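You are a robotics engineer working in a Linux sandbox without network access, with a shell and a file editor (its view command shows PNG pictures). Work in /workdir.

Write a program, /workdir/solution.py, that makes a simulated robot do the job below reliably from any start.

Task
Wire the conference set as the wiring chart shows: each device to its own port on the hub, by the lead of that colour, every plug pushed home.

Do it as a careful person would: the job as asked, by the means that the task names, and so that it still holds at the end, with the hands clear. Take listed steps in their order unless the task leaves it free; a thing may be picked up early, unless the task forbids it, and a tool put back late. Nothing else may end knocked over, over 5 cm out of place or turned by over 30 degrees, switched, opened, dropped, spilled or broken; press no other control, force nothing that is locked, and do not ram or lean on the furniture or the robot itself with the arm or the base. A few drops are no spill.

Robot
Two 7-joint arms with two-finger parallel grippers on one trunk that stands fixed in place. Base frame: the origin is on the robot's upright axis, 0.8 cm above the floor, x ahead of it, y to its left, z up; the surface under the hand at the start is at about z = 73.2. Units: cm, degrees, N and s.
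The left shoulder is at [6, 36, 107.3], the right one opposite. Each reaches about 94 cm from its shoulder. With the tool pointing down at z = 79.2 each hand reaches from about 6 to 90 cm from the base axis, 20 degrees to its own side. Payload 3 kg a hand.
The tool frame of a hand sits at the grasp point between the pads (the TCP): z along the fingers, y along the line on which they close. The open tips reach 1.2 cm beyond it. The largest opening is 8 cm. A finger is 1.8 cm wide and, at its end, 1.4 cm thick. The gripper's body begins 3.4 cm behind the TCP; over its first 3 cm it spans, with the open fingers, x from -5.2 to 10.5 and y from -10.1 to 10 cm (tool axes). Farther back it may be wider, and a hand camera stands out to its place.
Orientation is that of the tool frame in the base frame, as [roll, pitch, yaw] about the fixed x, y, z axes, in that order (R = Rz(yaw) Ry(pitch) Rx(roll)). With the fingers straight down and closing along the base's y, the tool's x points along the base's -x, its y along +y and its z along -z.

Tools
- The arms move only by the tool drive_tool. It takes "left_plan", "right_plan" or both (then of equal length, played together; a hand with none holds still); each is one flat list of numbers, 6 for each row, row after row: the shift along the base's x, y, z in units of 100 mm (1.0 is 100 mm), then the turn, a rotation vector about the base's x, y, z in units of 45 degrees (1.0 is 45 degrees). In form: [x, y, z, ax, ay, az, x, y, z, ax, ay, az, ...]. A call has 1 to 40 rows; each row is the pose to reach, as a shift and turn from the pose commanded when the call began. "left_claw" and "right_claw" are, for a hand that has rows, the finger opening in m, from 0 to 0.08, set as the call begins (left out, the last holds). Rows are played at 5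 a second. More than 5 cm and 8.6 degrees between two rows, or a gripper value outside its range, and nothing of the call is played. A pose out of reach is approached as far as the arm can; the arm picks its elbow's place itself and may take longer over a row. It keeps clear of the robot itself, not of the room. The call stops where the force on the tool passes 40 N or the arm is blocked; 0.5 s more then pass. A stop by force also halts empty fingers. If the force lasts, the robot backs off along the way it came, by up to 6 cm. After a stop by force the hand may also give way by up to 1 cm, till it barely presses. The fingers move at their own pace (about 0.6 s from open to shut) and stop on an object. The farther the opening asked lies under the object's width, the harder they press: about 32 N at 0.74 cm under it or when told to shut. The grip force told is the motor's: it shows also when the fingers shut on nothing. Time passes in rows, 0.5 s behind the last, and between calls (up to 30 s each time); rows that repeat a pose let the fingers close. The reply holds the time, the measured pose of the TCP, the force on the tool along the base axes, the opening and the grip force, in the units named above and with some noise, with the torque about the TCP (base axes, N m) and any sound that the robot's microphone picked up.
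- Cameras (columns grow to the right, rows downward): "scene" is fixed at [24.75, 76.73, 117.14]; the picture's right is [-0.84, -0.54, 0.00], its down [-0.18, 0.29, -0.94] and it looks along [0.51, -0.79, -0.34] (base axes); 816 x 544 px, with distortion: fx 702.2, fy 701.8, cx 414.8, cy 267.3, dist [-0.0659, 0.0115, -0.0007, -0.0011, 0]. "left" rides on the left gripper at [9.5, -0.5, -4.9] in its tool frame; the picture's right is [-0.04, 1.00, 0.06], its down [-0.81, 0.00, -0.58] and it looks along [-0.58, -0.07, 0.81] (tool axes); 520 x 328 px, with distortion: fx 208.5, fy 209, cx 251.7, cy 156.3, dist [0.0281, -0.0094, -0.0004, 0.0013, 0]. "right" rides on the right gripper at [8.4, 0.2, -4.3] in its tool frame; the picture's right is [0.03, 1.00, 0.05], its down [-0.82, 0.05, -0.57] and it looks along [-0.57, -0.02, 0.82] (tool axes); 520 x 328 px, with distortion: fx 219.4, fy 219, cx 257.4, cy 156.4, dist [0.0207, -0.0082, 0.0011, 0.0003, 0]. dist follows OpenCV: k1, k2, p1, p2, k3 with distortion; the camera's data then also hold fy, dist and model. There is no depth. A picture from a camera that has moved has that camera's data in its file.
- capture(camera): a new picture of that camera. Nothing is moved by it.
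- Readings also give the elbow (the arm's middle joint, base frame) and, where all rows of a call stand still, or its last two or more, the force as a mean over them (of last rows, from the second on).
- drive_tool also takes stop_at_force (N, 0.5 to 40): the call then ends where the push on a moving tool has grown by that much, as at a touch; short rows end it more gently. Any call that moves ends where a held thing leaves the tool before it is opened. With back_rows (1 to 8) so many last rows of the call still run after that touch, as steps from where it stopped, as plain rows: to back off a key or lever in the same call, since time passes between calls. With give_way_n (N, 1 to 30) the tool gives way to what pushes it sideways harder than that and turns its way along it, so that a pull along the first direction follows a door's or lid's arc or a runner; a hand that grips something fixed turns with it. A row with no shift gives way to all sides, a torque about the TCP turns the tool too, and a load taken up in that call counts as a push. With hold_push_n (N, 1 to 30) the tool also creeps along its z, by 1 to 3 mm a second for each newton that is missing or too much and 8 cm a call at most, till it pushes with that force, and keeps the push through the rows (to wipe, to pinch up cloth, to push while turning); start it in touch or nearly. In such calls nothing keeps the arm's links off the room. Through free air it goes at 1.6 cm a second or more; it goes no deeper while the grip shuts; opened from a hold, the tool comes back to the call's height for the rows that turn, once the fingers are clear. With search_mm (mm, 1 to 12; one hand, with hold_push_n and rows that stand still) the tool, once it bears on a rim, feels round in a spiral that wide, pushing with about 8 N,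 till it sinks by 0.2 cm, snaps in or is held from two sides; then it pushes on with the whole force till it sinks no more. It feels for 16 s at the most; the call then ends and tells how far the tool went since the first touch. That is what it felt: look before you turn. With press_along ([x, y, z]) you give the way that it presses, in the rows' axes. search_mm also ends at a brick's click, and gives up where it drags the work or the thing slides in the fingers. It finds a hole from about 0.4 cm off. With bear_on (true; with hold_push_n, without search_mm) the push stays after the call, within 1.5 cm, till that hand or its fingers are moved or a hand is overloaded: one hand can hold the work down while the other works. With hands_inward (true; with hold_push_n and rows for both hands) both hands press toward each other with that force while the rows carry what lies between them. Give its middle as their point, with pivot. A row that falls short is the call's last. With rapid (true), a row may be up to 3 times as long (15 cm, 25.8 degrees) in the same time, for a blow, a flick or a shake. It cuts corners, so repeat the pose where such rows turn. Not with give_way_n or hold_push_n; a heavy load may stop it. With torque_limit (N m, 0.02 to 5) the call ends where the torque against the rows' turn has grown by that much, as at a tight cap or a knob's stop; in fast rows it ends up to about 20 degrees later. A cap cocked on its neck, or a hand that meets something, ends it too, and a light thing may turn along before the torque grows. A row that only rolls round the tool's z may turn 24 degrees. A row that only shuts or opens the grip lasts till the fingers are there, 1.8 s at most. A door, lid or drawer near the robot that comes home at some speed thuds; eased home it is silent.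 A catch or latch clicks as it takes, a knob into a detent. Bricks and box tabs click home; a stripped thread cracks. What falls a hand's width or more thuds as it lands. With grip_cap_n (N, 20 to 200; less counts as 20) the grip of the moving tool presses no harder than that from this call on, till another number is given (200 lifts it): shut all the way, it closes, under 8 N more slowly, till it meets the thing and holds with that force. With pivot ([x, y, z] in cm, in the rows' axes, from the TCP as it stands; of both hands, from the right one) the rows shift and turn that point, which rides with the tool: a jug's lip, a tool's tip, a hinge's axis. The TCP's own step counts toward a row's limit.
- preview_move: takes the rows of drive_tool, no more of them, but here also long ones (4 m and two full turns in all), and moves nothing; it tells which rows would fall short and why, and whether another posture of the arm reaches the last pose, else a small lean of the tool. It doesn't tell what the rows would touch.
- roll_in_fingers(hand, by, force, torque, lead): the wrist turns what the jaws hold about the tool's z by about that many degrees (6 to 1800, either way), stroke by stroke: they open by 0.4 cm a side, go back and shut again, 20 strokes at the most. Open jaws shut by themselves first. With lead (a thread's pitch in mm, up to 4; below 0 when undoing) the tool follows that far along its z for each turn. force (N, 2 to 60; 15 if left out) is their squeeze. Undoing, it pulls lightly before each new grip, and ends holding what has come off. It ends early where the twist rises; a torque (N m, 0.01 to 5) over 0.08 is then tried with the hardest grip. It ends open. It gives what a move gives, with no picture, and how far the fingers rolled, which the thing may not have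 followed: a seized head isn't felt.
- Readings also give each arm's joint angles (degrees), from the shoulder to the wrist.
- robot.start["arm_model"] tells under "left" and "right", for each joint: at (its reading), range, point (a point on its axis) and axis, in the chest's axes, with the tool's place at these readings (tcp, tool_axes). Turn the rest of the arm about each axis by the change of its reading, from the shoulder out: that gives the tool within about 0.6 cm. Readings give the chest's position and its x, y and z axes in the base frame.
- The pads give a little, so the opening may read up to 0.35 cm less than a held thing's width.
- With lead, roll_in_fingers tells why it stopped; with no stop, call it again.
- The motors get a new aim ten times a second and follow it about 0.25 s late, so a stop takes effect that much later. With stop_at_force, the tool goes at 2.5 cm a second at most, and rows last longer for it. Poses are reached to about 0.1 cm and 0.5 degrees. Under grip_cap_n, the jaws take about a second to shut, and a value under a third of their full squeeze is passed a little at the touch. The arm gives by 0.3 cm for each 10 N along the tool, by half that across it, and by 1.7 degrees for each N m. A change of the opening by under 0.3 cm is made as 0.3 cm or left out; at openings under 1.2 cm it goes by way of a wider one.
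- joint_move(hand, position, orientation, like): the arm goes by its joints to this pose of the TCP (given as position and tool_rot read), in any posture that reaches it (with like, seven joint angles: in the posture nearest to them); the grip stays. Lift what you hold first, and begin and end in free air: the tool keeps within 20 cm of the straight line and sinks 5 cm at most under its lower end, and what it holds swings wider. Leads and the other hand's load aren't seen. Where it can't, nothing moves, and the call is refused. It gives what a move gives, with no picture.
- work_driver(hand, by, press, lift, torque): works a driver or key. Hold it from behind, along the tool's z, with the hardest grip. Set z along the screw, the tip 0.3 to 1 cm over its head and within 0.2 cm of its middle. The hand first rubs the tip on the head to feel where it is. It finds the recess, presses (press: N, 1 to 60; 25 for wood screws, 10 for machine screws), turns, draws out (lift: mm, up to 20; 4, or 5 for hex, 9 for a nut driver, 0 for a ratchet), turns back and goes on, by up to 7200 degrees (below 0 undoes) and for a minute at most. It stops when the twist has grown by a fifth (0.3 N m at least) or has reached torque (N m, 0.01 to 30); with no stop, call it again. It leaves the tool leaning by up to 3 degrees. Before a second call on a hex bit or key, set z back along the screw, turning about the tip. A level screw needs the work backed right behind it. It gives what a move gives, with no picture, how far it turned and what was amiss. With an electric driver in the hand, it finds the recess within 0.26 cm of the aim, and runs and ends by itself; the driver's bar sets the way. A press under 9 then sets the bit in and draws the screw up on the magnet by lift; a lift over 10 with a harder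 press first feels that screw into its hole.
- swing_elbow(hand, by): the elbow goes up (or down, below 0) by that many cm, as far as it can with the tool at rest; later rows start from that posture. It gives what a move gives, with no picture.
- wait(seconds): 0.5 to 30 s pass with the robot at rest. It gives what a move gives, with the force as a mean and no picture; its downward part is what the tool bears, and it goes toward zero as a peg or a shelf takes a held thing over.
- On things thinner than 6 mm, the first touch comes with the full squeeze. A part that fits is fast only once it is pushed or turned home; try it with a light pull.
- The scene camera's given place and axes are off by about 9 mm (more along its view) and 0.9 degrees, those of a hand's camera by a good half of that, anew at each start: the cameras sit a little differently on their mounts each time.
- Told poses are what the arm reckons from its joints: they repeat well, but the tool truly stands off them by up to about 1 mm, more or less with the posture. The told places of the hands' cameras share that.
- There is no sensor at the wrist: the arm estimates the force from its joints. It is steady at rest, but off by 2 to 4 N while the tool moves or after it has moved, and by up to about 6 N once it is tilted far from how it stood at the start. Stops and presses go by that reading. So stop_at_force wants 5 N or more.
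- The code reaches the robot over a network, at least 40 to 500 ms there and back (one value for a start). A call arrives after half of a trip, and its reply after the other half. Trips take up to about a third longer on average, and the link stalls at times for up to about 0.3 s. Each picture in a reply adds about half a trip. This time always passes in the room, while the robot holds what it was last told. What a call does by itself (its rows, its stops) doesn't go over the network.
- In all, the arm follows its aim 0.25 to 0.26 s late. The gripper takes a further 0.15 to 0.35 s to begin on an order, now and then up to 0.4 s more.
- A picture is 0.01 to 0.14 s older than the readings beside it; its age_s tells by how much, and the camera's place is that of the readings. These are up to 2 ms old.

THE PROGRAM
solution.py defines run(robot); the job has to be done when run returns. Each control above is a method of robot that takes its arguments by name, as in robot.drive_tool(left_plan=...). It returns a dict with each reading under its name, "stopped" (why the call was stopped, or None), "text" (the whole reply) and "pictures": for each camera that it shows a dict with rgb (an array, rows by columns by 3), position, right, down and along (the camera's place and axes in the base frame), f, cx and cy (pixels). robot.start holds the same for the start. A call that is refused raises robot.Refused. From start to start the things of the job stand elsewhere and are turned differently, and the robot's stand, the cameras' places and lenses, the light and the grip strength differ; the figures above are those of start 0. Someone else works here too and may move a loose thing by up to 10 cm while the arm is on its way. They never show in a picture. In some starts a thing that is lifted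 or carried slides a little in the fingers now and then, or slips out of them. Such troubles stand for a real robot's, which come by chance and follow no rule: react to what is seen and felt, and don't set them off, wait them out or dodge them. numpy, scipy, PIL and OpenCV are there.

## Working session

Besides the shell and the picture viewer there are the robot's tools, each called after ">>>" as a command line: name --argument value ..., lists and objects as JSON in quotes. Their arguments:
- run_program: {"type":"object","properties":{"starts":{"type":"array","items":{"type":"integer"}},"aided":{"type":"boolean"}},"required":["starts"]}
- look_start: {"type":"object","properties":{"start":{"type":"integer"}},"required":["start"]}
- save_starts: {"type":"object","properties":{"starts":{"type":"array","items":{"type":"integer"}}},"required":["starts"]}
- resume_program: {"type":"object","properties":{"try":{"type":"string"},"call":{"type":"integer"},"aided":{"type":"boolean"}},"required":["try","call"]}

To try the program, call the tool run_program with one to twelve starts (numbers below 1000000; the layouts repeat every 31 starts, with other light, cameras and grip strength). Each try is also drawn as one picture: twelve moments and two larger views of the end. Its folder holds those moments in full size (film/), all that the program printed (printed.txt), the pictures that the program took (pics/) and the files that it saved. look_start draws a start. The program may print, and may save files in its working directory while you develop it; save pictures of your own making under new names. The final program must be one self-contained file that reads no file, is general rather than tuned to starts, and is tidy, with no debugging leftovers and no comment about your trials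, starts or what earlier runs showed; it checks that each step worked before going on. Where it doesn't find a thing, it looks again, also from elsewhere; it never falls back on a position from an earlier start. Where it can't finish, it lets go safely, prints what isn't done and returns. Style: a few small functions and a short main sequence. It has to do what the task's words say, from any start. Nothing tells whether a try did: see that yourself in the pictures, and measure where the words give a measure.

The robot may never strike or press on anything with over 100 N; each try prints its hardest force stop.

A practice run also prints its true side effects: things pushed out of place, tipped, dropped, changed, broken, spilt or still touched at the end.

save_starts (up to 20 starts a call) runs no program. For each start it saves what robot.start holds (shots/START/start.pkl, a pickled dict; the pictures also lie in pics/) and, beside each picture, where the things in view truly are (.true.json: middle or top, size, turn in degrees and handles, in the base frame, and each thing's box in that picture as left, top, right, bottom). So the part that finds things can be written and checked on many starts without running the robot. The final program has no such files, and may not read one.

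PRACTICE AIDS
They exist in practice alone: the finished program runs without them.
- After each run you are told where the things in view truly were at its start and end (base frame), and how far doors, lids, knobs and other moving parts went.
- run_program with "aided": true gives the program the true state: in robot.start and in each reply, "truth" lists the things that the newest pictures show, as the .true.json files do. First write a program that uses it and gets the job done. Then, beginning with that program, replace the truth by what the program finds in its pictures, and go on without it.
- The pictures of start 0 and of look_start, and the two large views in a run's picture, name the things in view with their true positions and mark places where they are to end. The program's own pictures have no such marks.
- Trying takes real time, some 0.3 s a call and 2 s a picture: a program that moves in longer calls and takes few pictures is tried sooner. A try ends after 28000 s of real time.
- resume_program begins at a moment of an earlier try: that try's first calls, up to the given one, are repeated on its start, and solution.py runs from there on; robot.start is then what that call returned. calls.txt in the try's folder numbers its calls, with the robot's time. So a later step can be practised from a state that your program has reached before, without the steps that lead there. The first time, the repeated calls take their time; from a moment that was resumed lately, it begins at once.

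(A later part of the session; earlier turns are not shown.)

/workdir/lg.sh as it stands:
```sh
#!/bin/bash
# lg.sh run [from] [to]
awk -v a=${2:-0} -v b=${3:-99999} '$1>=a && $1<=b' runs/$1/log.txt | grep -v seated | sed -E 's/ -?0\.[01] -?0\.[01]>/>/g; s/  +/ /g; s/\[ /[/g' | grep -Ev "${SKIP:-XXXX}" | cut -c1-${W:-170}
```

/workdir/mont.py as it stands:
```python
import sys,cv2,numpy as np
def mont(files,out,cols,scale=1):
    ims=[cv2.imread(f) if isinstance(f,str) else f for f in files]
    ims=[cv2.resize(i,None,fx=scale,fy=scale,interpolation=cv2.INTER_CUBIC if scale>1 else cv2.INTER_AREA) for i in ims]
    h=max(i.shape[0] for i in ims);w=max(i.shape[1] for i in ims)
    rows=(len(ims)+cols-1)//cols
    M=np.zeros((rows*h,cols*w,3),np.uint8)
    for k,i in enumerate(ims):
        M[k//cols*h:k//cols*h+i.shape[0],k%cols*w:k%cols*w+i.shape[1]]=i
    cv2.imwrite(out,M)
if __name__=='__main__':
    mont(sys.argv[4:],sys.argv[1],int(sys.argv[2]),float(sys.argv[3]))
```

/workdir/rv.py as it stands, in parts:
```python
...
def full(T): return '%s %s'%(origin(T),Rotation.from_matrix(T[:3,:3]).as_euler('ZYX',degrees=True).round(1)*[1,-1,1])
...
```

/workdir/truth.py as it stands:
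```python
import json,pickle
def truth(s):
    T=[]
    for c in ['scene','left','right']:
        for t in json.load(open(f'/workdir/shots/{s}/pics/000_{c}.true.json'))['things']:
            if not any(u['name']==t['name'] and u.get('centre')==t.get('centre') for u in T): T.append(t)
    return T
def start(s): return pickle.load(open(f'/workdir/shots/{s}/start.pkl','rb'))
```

>>> run_program --starts '[0,9,16,8]' --aided true

```text
start 0: the program ran to its end; ended at 332 s after 131 calls; force stops 0; side effects: cs blue lead b is still touched; picture: runs/014_start0/film.png
truly, at the start (base frame, cm): yellow lead middle [71.4, -23.1, 73.4]; yellow plug middle [71.8, -5.3, 73.8], turned -8.0 degrees; yellow plug middle [66.9, -40.2, 73.8], turned 172.0 degrees; black lead middle [70.2, 13.5, 73.4]; black plug middle [68.8, 31.1, 73.8], turned -2.0 degrees; black plug middle [67.4, -3.9, 73.8], turned 178.0 degrees; red lead middle [80.1, 24.3, 73.4]; red plug middle [81.0, 41.9, 73.7], turned -8.0 degrees; red plug middle [76.0, 7.3, 73.7], turned 172.0 degrees; blue lead middle [58.3, -14.2, 73.4]; blue plug middle [60.1, 3.3, 73.7], turned -13.0 degrees; blue plug middle [52.4, -30.8, 73.7], turned 167.0 degrees; network box middle [88.6, 19.1, 76.3], turned -96.0 degrees; conference hub middle [84.0, 0.9, 76.5], turned -101.0 degrees; power unit middle [89.5, 34.6, 76.3], turned -98.0 degrees; camera stand middle [79.3, -33.6, 80.4], turned -113.0 degrees
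truly, at the end (base frame, cm): yellow lead middle [71.4, -23.1, 73.4]; yellow plug middle [71.8, -5.3, 73.8], turned -8.0 degrees; yellow plug middle [66.9, -40.2, 73.8], turned 172.0 degrees; black lead middle [70.2, 13.5, 73.4]; black plug middle [68.8, 31.1, 73.8], turned -2.0 degrees; black plug middle [67.4, -3.9, 73.8], turned 178.0 degrees; red lead middle [80.1, 24.3, 73.4]; red plug middle [81.0, 41.9, 73.7], turned -8.0 degrees; red plug middle [76.0, 7.3, 73.7], turned 172.0 degrees; blue lead middle [53.9, -14.3, 76.8]; blue plug middle [60.1, -0.7, 73.7], turned 169.0 degrees; blue plug middle [53.7, -26.9, 83.7], turned -157.0 degrees; camera stand middle [79.3, -33.6, 80.4], turned -113.0 degrees; speakerphone middle [82.4, -19.5, 76.2], turned -98.0 degrees; conference hub middle [84.0, 0.9, 76.5], turned -101.0 degrees
842, in lay_down
    carry(rig, hand, raised(frame, CARRY_HEIGHT - PLUG_GRIP_HEIGHT))
    ~~~~~^^^^^^^^^^^^^^^^^^^^^^^^^^^^^^^^^^^^^^^^^^^^^^^^^^^^^^^^^^^
  File "solution.py", line 831, in carry
    hand.move(*route, pace=1.5)
    ~~~~~~~~~^^^^^^^^^^^^^^^^^^
  File "solution.py", line 630, in move
    raise Setback(f"the {self.name} hand fell short")
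<run_path>.Setback: the right hand fell short

start 9: the program ran to its end; ended at 246 s after 101 calls; force stops 0; side effects: none; picture: runs/014_start9/film.png
truly, at the start (base frame, cm): yellow lead middle [58.4, -1.7, 74.6]; yellow plug middle [54.0, 15.6, 75.0], turned 8.0 degrees; yellow plug middle [58.7, -19.4, 75.0], turned -172.0 degrees; black lead middle [62.8, 36.4, 74.6]; black plug middle [59.0, 53.6, 75.0], turned 6.0 degrees; black plug middle [62.4, 18.8, 75.0], turned -174.0 degrees; red lead middle [67.2, 40.8, 74.6]; red plug middle [62.6, 57.8, 74.9], turned 9.0 degrees; red plug middle [67.8, 23.3, 74.9], turned -171.0 degrees; blue lead middle [71.2, -2.2, 74.6]; blue plug middle [71.8, 15.3, 74.9], turned -9.0 degrees; blue plug middle [66.5, -19.2, 74.9], turned 171.0 degrees; network box middle [78.2, 38.3, 77.5], turned -88.0 degrees; power unit middle [77.2, 52.2, 77.5], turned -82.0 degrees; speakerphone middle [80.6, -5.7, 77.4], turned -83.0 degrees; conference hub middle [80.7, 17.3, 77.7], turned -89.0 degrees
truly, at the end (base frame, cm): yellow lead middle [58.4, -2.6, 74.7]; yellow plug middle [55.3, 14.5, 75.0], turned -1.0 degrees; yellow plug middle [58.9, -19.6, 75.2], turned -174.0 degrees; black lead middle [62.8, 36.4, 74.6]; black plug middle [59.0, 53.6, 75.0], turned 6.0 degrees; black plug middle [62.4, 18.8, 75.0], turned -174.0 degrees; red lead middle [67.2, 40.8, 74.6]; red plug middle [62.6, 57.8, 74.9], turned 9.0 degrees; red plug middle [67.8, 23.3, 74.9], turned -171.0 degrees; blue lead middle [71.2, -2.2, 74.6]; blue plug middle [71.8, 15.3, 74.9], turned -9.0 degrees; blue plug middle [66.5, -19.2, 74.9], turned 171.0 degrees; camera stand middle [82.2, -21.7, 81.6], turned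 -95.0 degrees; speakerphone middle [80.6, -5.7, 77.4], turned -83.0 degrees
 151 #29 fail the right hand fell short
 163 #29 fail the right hand fell short
 174 #29 fail the right hand fell short
 184 #29 fail the right hand fell short
 193 #29 fail the right hand fell short
 203 #29 fail the right hand fell short
 212 #29 fail the right hand fell short
 221 #29 fail the right hand fell short
 230 #29 fail the right hand fell short

start 16: the program ran to its end; ended at 293 s after 122 calls; force stops 0; side effects: none; picture: runs/014_start16/film.png
truly, at the start (base frame, cm): yellow lead middle [57.5, -16.8, 74.4]; yellow plug middle [57.1, 1.0, 74.8], turned -5.0 degrees; yellow plug middle [53.9, -34.1, 74.8], turned 175.0 degrees; black lead middle [69.0, 26.5, 74.4]; black plug middle [72.9, 43.5, 74.7], turned -16.0 degrees; black plug middle [63.3, 9.9, 74.7], turned 164.0 degrees; red lead middle [68.0, 12.0, 74.7]; red plug middle [72.9, 29.1, 74.7], turned -5.0 degrees; red plug middle [69.8, -5.7, 74.7], turned 175.0 degrees; blue lead middle [65.3, -19.4, 74.4]; blue plug middle [65.0, -1.8, 74.7], turned -6.0 degrees; blue plug middle [61.4, -36.5, 74.7], turned 174.0 degrees; speakerphone middle [80.1, -24.3, 77.1], turned -94.0 degrees; network box middle [80.5, 16.2, 77.2], turned -86.0 degrees
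truly, at the end (base frame, cm): yellow lead middle [57.3, -17.7, 74.4]; yellow plug middle [60.0, -0.5, 74.8], turned -25.0 degrees; yellow plug middle [54.1, -34.5, 74.8], turned 176.0 degrees; black lead middle [69.0, 26.5, 74.4]; black plug middle [72.9, 43.5, 74.7], turned -16.0 degrees; black plug middle [63.3, 9.9, 74.7], turned 164.0 degrees; red lead middle [68.0, 12.0, 74.7]; red plug middle [72.9, 29.1, 74.7], turned -5.0 degrees; red plug middle [69.8, -5.7, 74.7], turned 175.0 degrees; blue lead middle [65.3, -19.4, 74.4]; blue plug middle [65.0, -1.8, 74.7], turned -6.0 degrees; blue plug middle [61.4, -36.5, 74.7], turned 174.0 degrees; camera stand middle [78.9, -38.9, 81.3], turned -100.0 degrees; speakerphone middle [80.1, -24.3, 77.1], turned -94.0 degrees; conference hub middle [80.4, -3.7, 77.4], turned -89.0 degrees
 152 #30 lay yellow 14 (8 4 yaw 74 h 1.3) (4 -31 yaw -94 h 1.7) aim [6.04 4.04]
 180 #31 lay yellow 14 (7 4 yaw 76 h 1.3) (4 -31 yaw -94 h 1.7) aim [6.04 4.04]
 209 #32 lay yellow 14 (7 4 yaw 76 h 1.3) (4 -30 yaw -94 h 1.7) aim [6.04 4.04]
 220 #32 fail the right hand fell short
 232 #32 fail the right hand fell short
 244 #32 fail the right hand fell short
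 255 #32 fail a move was refused: row 1 steps farther than a row can; nothing moved
 266 #32 fail the right hand fell short
 276 #32 fail the right hand fell short

start 8: the program ran to its end; ended at 504 s after 195 calls; force stops 0; side effects: none; picture: runs/014_start8/film.png
truly, at the start (base frame, cm): yellow lead middle [79.0, -7.8, 73.3]; yellow plug middle [73.3, 9.1, 73.7], turned 12.0 degrees; yellow plug middle [80.7, -25.4, 73.7], turned -168.0 degrees; black lead middle [71.2, 49.9, 73.3]; black plug middle [76.8, 66.6, 73.7], turned -9.0 degrees; black plug middle [71.1, 32.1, 73.7], turned 171.0 degrees; red lead middle [71.4, 41.8, 73.4]; red plug middle [64.5, 58.6, 73.6], turned 11.0 degrees; red plug middle [70.9, 24.3, 73.6], turned -169.0 degrees; blue lead middle [70.1, -5.9, 73.3]; blue plug middle [65.2, 11.0, 73.6], turned 9.0 degrees; blue plug middle [70.9, -23.4, 73.6], turned -171.0 degrees; network box middle [84.5, 40.4, 76.2], turned -73.0 degrees; power unit middle [81.2, 53.7, 76.2], turned -73.0 degrees
truly, at the end (base frame, cm): yellow lead middle [79.0, -7.8, 73.3]; yellow plug middle [80.7, -25.4, 73.7], turned -168.0 degrees; black lead middle [71.2, 49.9, 73.3]; black plug middle [76.8, 66.6, 73.7], turned -9.0 degrees; black plug middle [71.0, 32.2, 73.7], turned 169.0 degrees; red lead middle [72.9, 43.2, 73.4]; red plug middle [64.4, 58.5, 73.7], turned 19.0 degrees; red plug middle [71.6, 26.5, 73.6], turned -178.0 degrees; blue lead middle [70.6, -6.6, 73.3]; blue plug middle [71.0, -23.6, 73.7], turned -172.0 degrees; camera stand middle [90.9, -13.6, 80.3], turned -78.0 degrees; speakerphone middle [91.6, -0.3, 76.1], turned -81.0 degrees
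 154 #30 lay red 14 (13 42 yaw 91 h 1.2) (16 7 yaw -70 h 1.1) aim [14.17  7.02]
 183 #31 lay red 14 (13 42 yaw 91 h 2.1) (16 6 yaw -70 h 1.1) aim [14.17  7.02]
 213 #32 lay red 14 (13 42 yaw 91 h 2.2) (16 6 yaw -70 h 1.1) aim [14.17  7.02]
 241 #33 lay red 45 (13 42 yaw 92 h 2.4) (16 7 yaw -75 h 1.1) aim [14.17  7.02]
 270 #34 lay red 45 (13 42 yaw 91 h 2.3) (16 7 yaw -75 h 1.1) aim [14.17  7.02]
 299 #35 lay red 45 (13 42 yaw 92 h 2.6) (16 7 yaw -76 h 1.1) aim [14.17  7.02]
 328 #36 lay red 65 (13 41 yaw 91 h 2.7) (15 9 yaw -78 h 2.0) aim [14.17  7.02]
 357 #37 lay red 65 (13 41 yaw 91 h 2.7) (15 9 yaw -79 h 2.0) aim [14.17  7.02]
 385 #38 lay red 65 (13 41 yaw 91 h 2.9) (15 9 yaw -80 h 2.0) aim [14.17  7.02]
 421 #39 fail a move was refused: row 1 steps farther than a row can; nothing moved
 431 #39 fail the right hand fell short
 440 #39 fail the right hand fell short
 449 #39 fail the right hand fell short
 457 #39 fail the right hand fell short
 466 #39 fail the right hand fell short
 474 #39 fail the right hand fell short
 482 #39 fail the right hand fell short
 490 #39 fail the right hand fell short
```

```bash
cd /workdir && grep -E "lay|fail" runs/014_start0/log.txt | head -5; ls runs/014_start8/pics | grep scene | head -12 | tr '\n' ' '; python3 mont.py tmp/a.png 3 0.6 $(ls runs/014_start8/pics/*scene*.png | sed -n '2p;5p;8p') $(ls runs/014_start0/pics/*scene*.png | sed -n '2p') $(ls runs/014_start16/pics/*scene*.png | sed -n '2p'); tail -30 runs/014_start9/calls.txt | head -8 | cut -c1-300
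```

```text
 194 #30 lay blue 14 (3 -9 yaw 129 h 1.1) (3 -36 yaw -93 h 1.6) aim [ 4.6  -1.71]
 246 #31 lay blue 14 (5 -7 yaw 110 h 1.1) (3 -36 yaw -93 h 1.6) aim [ 4.6  -1.71]
 298 #32 lay blue 14 (6 -5 yaw 76 h 1.1) (3 -36 yaw -93 h 2.6) aim [ 4.6  -1.71]
 316 #32 fail a move was refused: row 1 steps farther than a row can; nothing moved
 324 #32 fail a move was refused: row 1 steps farther than a row can; nothing moved
000_scene.json 000_scene.png 102_scene.json 102_scene.png 114_scene.json 114_scene.png 125_scene.json 125_scene.png 136_scene.json 136_scene.png 147_scene.json 147_scene.png 72 135.5 s drive_tool
73 138.0 s drive_tool
74 140.1 s drive_tool
75 141.8 s drive_tool
76 143.8 s drive_tool
77 149.3 s drive_tool
78 150.7 s drive_tool
79 156.3 s drive_tool
```

View /workdir/tmp/a.png

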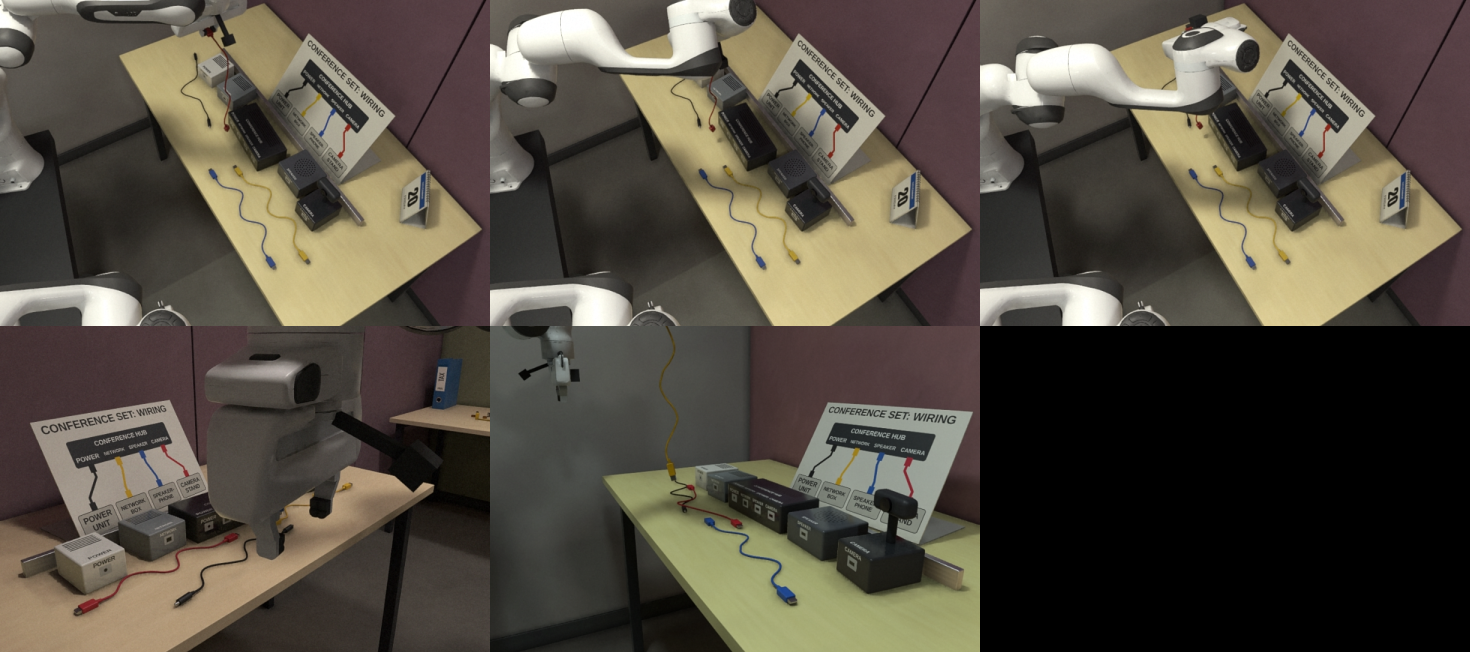

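```bash
cd /workdir && python3 - <<'E'
import glob,re
for f in sorted(glob.glob('runs/01[13]_*/log.txt')):
    o=[]
    for l in open(f):
        if ' held ' in l and 'ERR' in l:
            a,b=[list(map(float,re.split('[ |]',x))) for x in re.findall('<(.*?)>',l)]
            if abs(b[3])<90: o.append('%s %.2f %.2f %.0f'%(l.split()[3][:3],a[0]-b[0],a[2]-b[2],a[4]-b[4]))
    print(f[5:16],' | '.join(o[:9]))
E
grep -h "hover" runs/013_start{14,37,36}/log.txt | grep False | sed -E 's/.*hover ([a-z]+) <[^|]*\|[^ ]* ([^ ]*) .*ERR <[^|]*\|[^ ]* ([^ ]*).*/\1 \2/' | tr '\n' ';'; echo; grep -E " 109[4-8]\.[0-9] s" runs/013_start31/calls.txt;  grep -E " 10(4[5-9]|5[0-6])\.[0-9] s" runs/013_start33/calls.txt; ./lg.sh 013_start33 1020 1056;  SKIP="map|loose|hover|grip|press" ./lg.sh 013_start35 240 1200
```

```text
011_start1/ bla 0.16 -0.97 -16 | bla 0.12 -0.97 -16 | yel 0.16 -0.88 -16 | yel 0.34 -0.89 -16 | red 0.03 -1.07 -16 | red 0.16 -1.05 -16 | blu 0.02 -1.07 -16 | blu 0.03 -0.97 -16
011_start14 bla -0.23 -0.91 -16 | bla -0.16 -0.89 -16 | yel -0.18 -0.86 -16 | yel -0.08 -0.82 -16 | red -0.17 -0.93 -16 | blu -0.30 -0.53 -16 | blu -0.39 -0.43 -16
011_start3/ bla -0.03 -0.85 -16 | bla -0.17 -0.89 -16 | yel 0.03 -0.81 -16 | yel -0.05 -0.79 -16 | red -0.17 -0.82 -16 | red -0.18 -0.91 -16 | blu -0.13 -0.94 -16 | blu -0.09 -0.94 -16
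013_start14 bla -0.27 -0.92 -16 | bla -0.09 -0.91 -16 | yel -0.13 -0.85 -16 | yel -0.03 -0.84 -16 | red -0.19 -0.90 -16 | red -0.13 -0.87 -16 | blu -0.23 -0.88 -16 | blu -0.21 -0.96 -16
013_start31 bla -0.05 -0.94 -16 | bla -0.17 -0.95 -16 | yel -0.06 -0.89 -16 | yel -0.07 -0.93 -16 | blu -0.08 -0.97 -16 | blu 0.02 -0.95 -16 | blu -0.12 -0.92 -16 | blu -0.11 -0.88 -16 | blu -0.08 -0.89 -16
013_start33 bla -0.19 -0.82 -16 | bla -0.15 -0.88 -17 | yel -0.15 -0.82 -16 | yel -0.13 -0.85 -16
013_start35 bla -0.21 -0.82 -16 | yel -0.01 -0.71 -16 | yel -0.11 -0.80 -16 | red -0.24 -0.90 -16 | red -0.13 -0.84 -16 | blu -0.16 -0.91 -16 | bla -0.04 -0.77 -16
013_start36 bla -0.18 -0.81 -16 | bla -0.20 -0.86 -16 | yel -0.10 -0.85 -16 | yel -0.16 -0.91 -16 | blu -0.24 -0.89 -16 | blu -0.18 -0.94 -16
013_start37 bla -0.29 -0.99 -16 | bla -0.35 -1.05 -16 | yel -0.20 -0.87 -16 | yel 0.11 -0.72 -16 | red -0.11 -0.84 -16 | red -0.14 -0.88 -16 | blu 0.01 -0.87 -16 | blu -0.07 -0.87 -16
red -1.3;red -1.9;black 0.8;black 0.7;yellow -2.5;yellow -2.7;yellow -1.3;red -2.3;red -1.0;blue -2.2;blue -1.2;black 0.4;black 0.4;yellow -2.0;yellow -0.8;yellow -2.3;red -2.5;red -0.8;blue -2.4;blue -0.0;black 0.3;black 0.4;yellow -1.7;yellow -2.4;red -2.6;red -2.0;blue -1.2;blue -1.9;blue -1.3;
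636 1095.1 s drive_tool
637 1095.2 s capture
638 1096.9 s drive_tool
620 1045.3 s drive_tool
621 1045.4 s capture
622 1048.5 s drive_tool
623 1048.5 s capture
624 1055.2 s drive_tool
1030 #127 map 18
1030 #127 loose blu [11 -2] 42 red [14 -8] 67 red [11 -41] -46
1048 #132 map 19
1048 #132 loose blu [11 -2] 42 red [14 -8] 67 red [11 -41] -46
1055 #132 SETBACK the left hand fell short
 243 #32 box speaker <24.93 -20.92 0.02|-0.9> 0.94 0.98 ERR <0.10 0.00 -0.03|-0.4>
 271 #32 push camera 24.18 [-16.2 -5.4 4.8]
 277 #34 box camera <24.46 -35.75 0.06|-5.8> 0.94 0.98 ERR <-0.00 0.03 0.01|-0.3>
 295 #38 relocate red <14.91 3.45 0.55|-89.7> to <4.50 -36.50 0.55|-89.7>
 344 #43 relocate black <6.92 31.22 0.60|98.2 0.2 -0.0> to <10.50 46.00 0.60|98.2>
 416 #50 port hub <24.94 0.36 0.09|0.4> 0.97 [0. 0.05 0.1 ] ERR <0.07 0.11 0.05|0.9>
 416 #50 held black <0.05 -0.01 -0.58|0.1 0.9 0.0> 0.71 1.07 ERR <0.26 0.09 0.24|-0.1 17.0 0.3>
 438 #50 home <0.47 -0.01 0.52|-0.4 -0.6 -0.2> [-21.42 0.47 5.1 ] False
 472 #54 relocate black <20.63 5.78 0.60|-48.1> to <10.50 5.50 0.60|-48.1>
 540 #61 port power <25.23 33.91 -0.19|-0.7> 0.93 [0. 0.11 -0.05] ERR <0.33 0.14 -0.24|-0.2>
 540 #61 held black <0.04 -0.01 -0.84|0.1 -13.9 0.1> 0.79 1.09 ERR <0.07 -0.04 -0.04|-179.6 1.8 -0.1>
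 555 #61 EVENT [] stopped in row 5 (left hand): it sank and bears again, or is held from two sides; the commanded pose is now the measured one <23.11 33.76 4.23|-0.3 13.0
 555 #61 search <-0.40 -0.18 0.22|0.5 -0.9 0.4> True
 555 #61 home <-0.40 -0.18 0.22|0.5 -0.9 0.4> [-1.3 -0.32 -1.3 ] True
 577 #65 relocate yellow <17.40 -13.26 0.65|99.3 -0.2 -0.1> to <4.50 40.00 0.65|99.3>
 632 #70 relocate black <15.68 8.84 0.60|-73.4> to <7.50 8.50 0.60|-73.4>
 678 #75 relocate yellow <15.32 3.97 0.65|-62.6 -0.2 0.1> to <12.00 5.50 0.65|-62.6>
 745 #82 port hub <24.95 0.19 -0.07|0.4> 0.96 [0. -0.17 -0.16] ERR <0.07 -0.06 -0.11|0.9>
 745 #82 held yellow <0.05 -0.00 -0.79|-0.2 -12.7 0.2> 0.83 1.43 ERR <0.06 0.04 -0.08|0.7 3.3 0.2>
 765 #82 home <-0.16 0.02 0.04|0.1 -0.4 -0.1> [-11.69 1.87 -0.1 ] True
 812 #88 port network <24.89 18.89 0.03|-0.4> 0.96 [0. -0.02 0.06] ERR <-0.03 0.03 -0.01|0.1>
 812 #88 held yellow <-0.01 -0.01 -0.78|0.1 -15.9 -0.4> 0.84 1.43 ERR <0.10 0.05 0.02|-0.6 0.3 -0.6>
 833 #88 home <0.05 0.02 -0.02|-0.3 -0.6 0.2> [-20.07 0.67 2.5 ] True
 876 #94 port hub <24.94 0.30 0.01|0.4> 0.94 [0. 0.12 0.08] ERR <0.07 0.05 -0.03|0.9>
 876 #94 held red <-0.00 -0.02 -0.92|0.0 -15.6 -0.1> 0.88 1.61 ERR <0.24 0.01 -0.02|-0.0 0.6 0.1>
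 892 #94 home <0.01 -0.04 -0.01|-0.1 -0.2 -0.1> [-10.31 -0.02 0.8 ] True
 935 #100 port camera <24.43 -36.13 0.10|-5.8> 0.08 [-0. -0.39 0.04] ERR <1.64 -3.02 0.05|14.7>
 936 #101 port camera <24.43 -36.08 -0.45|-5.8> 0.29 [-0. -0.34 -0.51] ERR <1.62 -2.97 -0.49|14.7>
 940 #102 port camera <24.50 -35.37 0.15|-5.8> 0.07 [-0. 0.38 0.09] ERR <1.44 -2.27 0.10|14.7>
 940 #102 SETBACK the camera box is not where it was
 962 #104 box camera <24.15 -32.66 -0.01|-19.9> 0.93 0.97 ERR <0.16 0.14 -0.06|0.6>
 975 #104 push camera 22.62 [-17.9 -3.7 2.1]
 982 #106 box camera <24.00 -33.00 0.04|-19.0> 0.94 0.97 ERR <0.02 0.05 0.00|-0.5>
1018 #112 port camera <24.00 -32.99 0.04|-19.0> 0.96 [-0. 0. -0.01] ERR <0.02 0.05 -0.01|-0.5>
1018 #112 held red <0.02 0.02 -0.90|-0.2 -15.0 0.0> 0.94 1.61 ERR <0.15 0.07 -0.06|0.4 1.1 0.6>
1036 #112 home <0.22 0.04 -0.01|0.1 -0.5 -0.1> [-15.02 -2.64 1.9 ] True
1088 #118 port hub <24.94 0.30 0.04|0.4> 0.93 [0. -0. 0.03] ERR <0.07 0.05 -0.00|0.9>
1088 #118 held blue <-0.09 0.01 -0.88|-0.1 -13.8 0.1> 0.85 1.61 ERR <0.07 0.14 0.03|0.9 2.2 0.1>
1103 #118 home <-0.09 -0.01 0.04|-0.1 -0.3 0.2> [-10.65 0.68 -0.5 ] True
1126 #122 relocate blue <18.01 -23.06 0.55|-92.0> to <6.00 -24.50 0.55|-92.0>
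1174 #127 SETBACK the blue lead cannot be taken where it lies
1190 #131 SETBACK the blue lead cannot be taken where it lies
```

```bash
cd /workdir && cat > solution.py <<'E'
def run(robot):
    print('\n'.join(l[:330] for l in robot.start['text'].split('\n') if not any(k in l for k in('torque','force','chest','gap','truth'))) [:900])
E
```

```text
(no output)
```

>>> resume_program --try "013_start31" --call 638

```text
start 31: the program ran to its end; ended at 1097 s after 0 calls; force stops 0; side effects: cs blue lead a is still touched; picture: runs/015_start31/film.png
truly, at the start (base frame, cm): yellow lead middle [71.4, -23.1, 73.5]; yellow plug middle [71.8, -5.3, 73.9], turned -8.0 degrees; yellow plug middle [66.9, -40.2, 73.9], turned 172.0 degrees; black lead middle [70.2, 13.5, 73.5]; black plug middle [68.8, 31.1, 73.9], turned -2.0 degrees; black plug middle [67.4, -3.9, 73.9], turned 178.0 degrees; red lead middle [80.1, 24.3, 73.5]; red plug middle [81.0, 41.9, 73.8], turned -8.0 degrees; red plug middle [76.0, 7.3, 73.8], turned 172.0 degrees; blue lead middle [58.3, -14.2, 73.5]; blue plug middle [60.1, 3.3, 73.8], turned -13.0 degrees; blue plug middle [52.4, -30.8, 73.8], turned 167.0 degrees; speakerphone middle [82.4, -19.5, 76.3], turned -98.0 degrees; camera stand middle [79.3, -33.6, 80.5], turned -113.0 degrees; conference hub middle [84.0, 0.9, 76.6], turned -101.0 degrees; network box middle [88.6, 19.1, 76.4], turned -96.0 degrees
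truly, at the end (base frame, cm): yellow lead middle [71.7, 13.8, 74.9]; yellow plug middle [82.7, 20.2, 76.6], turned -100.0 degrees; yellow plug middle [79.9, 4.2, 76.7], turned -100.0 degrees; black lead middle [75.8, 23.8, 75.0]; black plug middle [85.2, 35.4, 76.6], turned -101.0 degrees; black plug middle [80.6, 9.6, 76.6], turned -101.0 degrees; red lead middle [65.0, -35.0, 74.8]; red plug middle [69.5, -24.9, 73.9], turned 178.0 degrees; red plug middle [72.8, -31.9, 76.6], turned 68.0 degrees; blue lead middle [62.8, -13.1, 75.2]; blue plug middle [75.6, -2.5, 79.0], turned -100.0 degrees; blue plug middle [53.5, -28.7, 73.8], turned 165.0 degrees; conference hub middle [86.2, 0.3, 76.6], turned -100.0 degrees; speakerphone middle [82.7, -19.4, 76.3], turned -100.0 degrees; network box middle [89.5, 19.0, 76.4], turned -100.0 degrees; camera stand middle [79.5, -34.2, 80.5], turned -108.0 degrees
time: 1096.9
left_position: [39.99, 45.94, 101.29]
left_tool_rot: [180.0, -0.2, 179.9]
left_joint angles: [-17.0, -30.3, 0.7, 157.6, 0.4, 52.9, -16.7]
left_elbow: [-2.38, 33.32, 138.68]
right_position: [75.5, -2.44, 79.99]
right_tool_rot: [-179.8, 14.8, 169.9]
right_joint angles: [163.8, -98.7, -90.6, 73.2, -112.1, 81.5, 68.8]
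right_elbow: [38.28, -36.81, 102.4]
right hand out of reach, approached as far as the arm can: row 5 (row 5: joint 1, 2 at its end (1 is at the shoulder); short by 0.8 cm and 0.0 degrees)
right joints allow a turn about the tool's z of: [50.0, -270.0]
```

>>> resume_program --try "013_start33" --call 624

```text
start 33: the program ran to its end; ended at 1055 s after 0 calls; force stops 1, the hardest at 40 N; side effects: none; picture: runs/016_start33/film.png
truly, at the start (base frame, cm): yellow lead middle [65.7, -4.7, 74.8]; yellow plug middle [58.2, 11.3, 75.1], turned 12.0 degrees; yellow plug middle [70.8, -21.4, 75.1], turned -158.0 degrees; black lead middle [59.4, 39.2, 74.7]; black plug middle [52.4, 55.4, 75.0], turned 17.0 degrees; black plug middle [62.4, 21.9, 75.0], turned -163.0 degrees; red lead middle [68.6, 38.8, 74.7]; red plug middle [66.0, 56.2, 75.0], turned 2.0 degrees; red plug middle [67.1, 21.3, 75.0], turned -178.0 degrees; blue lead middle [68.3, -3.3, 74.7]; blue plug middle [71.9, 13.9, 75.0], turned -15.0 degrees; blue plug middle [61.5, -19.8, 75.0], turned 175.0 degrees
truly, at the end (base frame, cm): yellow lead middle [65.2, 27.8, 76.1]; yellow plug middle [74.2, 36.9, 77.9], turned -86.0 degrees; yellow plug middle [75.4, 20.2, 77.9], turned -85.0 degrees; black lead middle [65.9, 37.0, 75.5]; black plug middle [73.0, 49.3, 77.9], turned -87.0 degrees; black plug middle [74.0, 23.9, 75.1], turned -105.0 degrees; red lead middle [61.4, -8.4, 74.9]; red plug middle [66.4, 8.4, 75.0], turned 160.0 degrees; red plug middle [65.7, -24.2, 75.0], turned 49.0 degrees; blue lead middle [55.3, 7.7, 70.5]; blue plug middle [62.9, 14.6, 75.3], turned -43.0 degrees; blue plug middle [52.0, 6.9, 54.8], turned 168.0 degrees; conference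 hub middle [82.6, 18.1, 77.8], turned -86.0 degrees; speakerphone middle [84.1, -2.6, 77.4], turned -86.0 degrees; camera stand middle [85.0, -15.0, 81.6], turned -86.0 degrees; network box middle [81.1, 37.4, 77.6], turned -86.0 degrees
time: 1055.2
left_position: [66.58, 10.01, 92.62]
left_tool_rot: [-179.8, 7.2, -110.8]
left_joint angles: [163.4, -40.1, -130.3, 98.5, -42.8, 61.5, 118.8]
left_elbow: [31.2, 36.9, 128.0]
left hand out of reach, approached as far as the arm can: row 16 (row 16: joint 1, 7 at its end (1 is at the shoulder); short by 1.7 cm and 2.0 degrees)
right_position: [40.0, -46.03, 102.41]
right_tool_rot: [-180.0, 0.3, 180.0]
right_joint angles: [-7.1, -32.1, -9.5, 156.9, -6.1, 54.6, -11.6]
right_elbow: [-4.0, -36.1, 138.4]
left joints allow a turn about the tool's z of: [340.0, 0.0]
stops so far: 1, the hardest at 40 N
```

```bash
cd /workdir && python3 mont.py tmp/a.png 2 0.9 runs/013_start35/map{01,02,03,12,13,14,15,16}.png runs/013_start36/map{01,02,03,04}.png; ./lg.sh 013_start35 1120 1176; SKIP="map|loose|hover|grip|press|port|held|box" ./lg.sh 013_start36 200 1300
```

```text
1126 #122 map 15
1126 #122 loose bla [8 9] -107 blu [18 -23] -92
1126 #122 relocate blue <18.01 -23.06 0.55|-92.0> to <6.00 -24.50 0.55|-92.0>
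1136 #123 hover blue <18.15 -23.45 0.48|-92.0 -2.0 -0.1> 0.93 left True [-8.02 -2.82 0.36] ERR <0.05 0.22 -0.17|1.5 -2.0 -0.1>
1144 #123 grip 0.31 [21.53 -15.34 1.43] [-0.3 1.2 0.2]
1174 #127 map 16
1174 #127 loose bla [8 9] -107 blu [13 -21] -51
1174 #127 SETBACK the blue lead cannot be taken where it lies
 212 #26 push network 24.86 [-17.3 -3.3 -0.5]
 240 #28 push hub 24.88 [-25.8 -4.1 0.6]
 274 #30 push speaker 24.91 [-19.5 -3.5 -0.1]
 319 #32 push camera 24.87 [-18.2 -3.8 0.2]
 347 #38 relocate red <15.95 11.13 0.55|-103.1 -0.2 0.0> to <4.50 -33.50 0.55|-78.1>
 456 #45 home <0.02 0.03 0.01|0.0 -0.7 0.2> [-11.74 -0.14 0.7 ] True
 526 #51 home <-0.22 -0.04 0.09|0.1 -0.3 -0.1> [-9.09 -0.53 1.8 ] True
 552 #55 relocate yellow <17.56 -10.39 0.65|98.5> to <10.50 40.00 0.65|98.5>
 612 #60 relocate red <15.37 -0.31 0.55|64.4> to <4.50 -0.50 0.55|64.4>
 662 #65 relocate yellow <18.17 3.58 0.65|-68.9> to <10.50 4.00 0.65|-68.9>
 758 #72 home <-0.08 -0.03 0.01|0.0 -0.1 0.2> [-11.46 -0.28 1.4 ] True
 836 #78 home <0.07 0.02 -0.02|-0.1 -0.5 -0.1> [-17.49 -1.29 2.9 ] True
 908 #84 home <0.07 -0.06 -0.01|-0.0 -0.5 0.0> [-14.65 0.68 1.8 ] True
 976 #90 home <0.20 0.04 0.00|-0.2 -0.5 -0.2> [-9.18 -0. 0.7 ] True
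1003 #94 relocate blue <9.98 -9.39 0.55|104.8> to <10.50 -9.50 0.55|54.8>
1095 #101 home <-0.05 0.02 0.01|-0.3> [-13.87 1.17 1.8 ] True
1123 #105 relocate blue <15.91 -34.82 0.55|-67.3> to <9.00 -29.00 0.55|-67.3>
1170 #110 relocate blue <13.53 -28.20 0.55|-42.6> to <10.50 -27.50 0.55|-42.6>
1261 #117 search <-0.00 0.08 0.20|-0.6 -0.5 -0.1> True
1261 #117 home <-0.00 0.08 0.20|-0.6 -0.5 -0.1> [-1.58 1.09 -0.5 ] True
```

View /workdir/tmp/a.png

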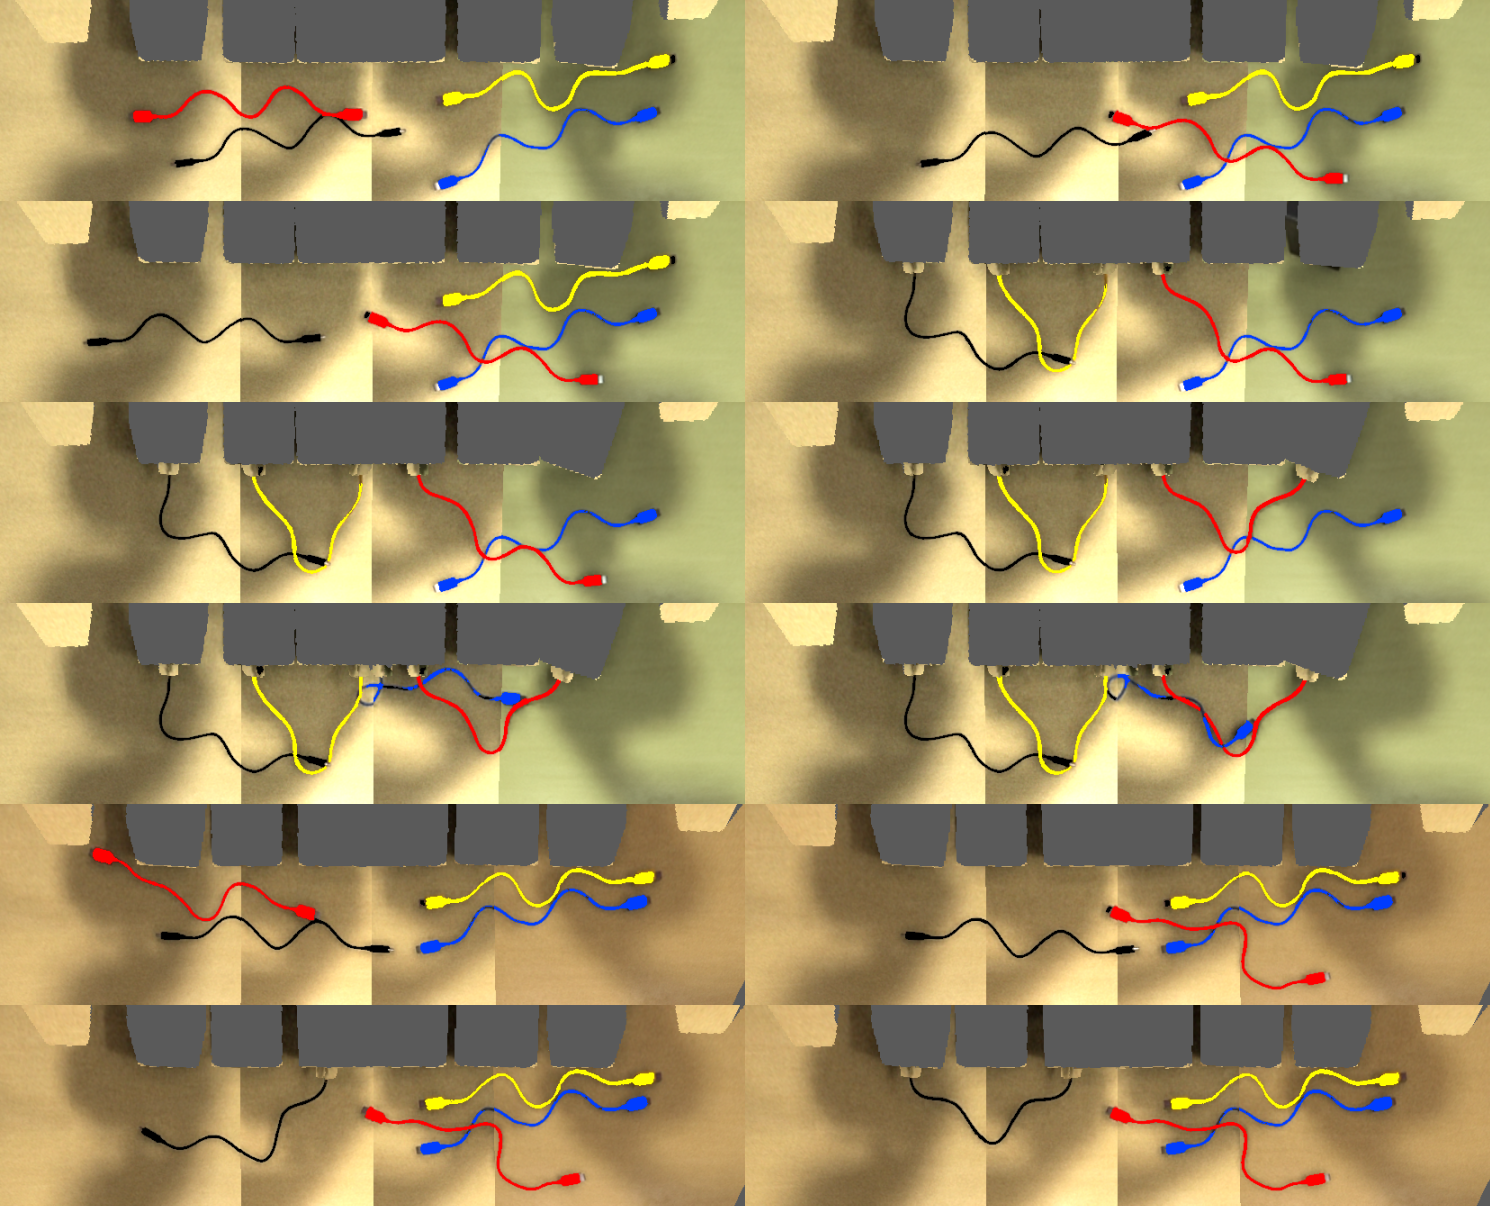

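```bash
cd /workdir && cat > lay2.py <<'E'
from truth import *
import numpy as np,cv2
from mont import mont
C={'red':(0,0,220),'black':(0,0,0),'yellow':(0,190,220),'blue':(220,60,0)}
ims=[]
for s in range(31):
    T=truth(s); im=np.full((125,330,3),235,np.uint8); k=3
    P=np.array([t['centre'][:2] for t in T if 'plug' in t['name']]); c=P.mean(0)
    B=[t for t in T if 'plug' not in t['name'] and 'lead' not in t['name']]
    a=np.radians(np.median([t['yaw']+90 for t in B])) if B else 0
    R=np.array([[np.cos(a),np.sin(a)],[-np.sin(a),np.cos(a)]])
    x0=np.median([(R@(np.array(t['centre'][:2])-c))[0] for t in B])-5.5 if B else 12
    def px(p): q=R@(np.array(p[:2])-c); return (int(165-q[1]*k),int(30-(q[0]-x0)*k))
    for n in C:
        Q=[t['centre'] for t in T if t['name']==n+' plug']
        for q in Q: cv2.circle(im,px(q),4,C[n],-1)
        if len(Q)==2: cv2.line(im,px(Q[0]),px(Q[1]),C[n],2)
    for t in B:
        p=np.array(t['centre'][:2]); b=np.radians(t['yaw']+90); d=np.array([np.cos(b),np.sin(b)]); l=np.array([-d[1],d[0]])
        w=t['size'][0]/2; cv2.polylines(im,[np.array([px(p+d*5.5*i+l*w*j) for i,j in((1,1),(1,-1),(-1,-1),(-1,1))])],True,(90,90,90),1)
    cv2.putText(im,'%d y%.0f'%(s,c[1]),(3,120),0,.45,(0,0,0)); cv2.rectangle(im,(0,0),(329,124),(0,0,0)); ims.append(im)
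mont(ims,'tmp/a.png',5)
E
python3 lay2.py
```

```text
(no output)
```

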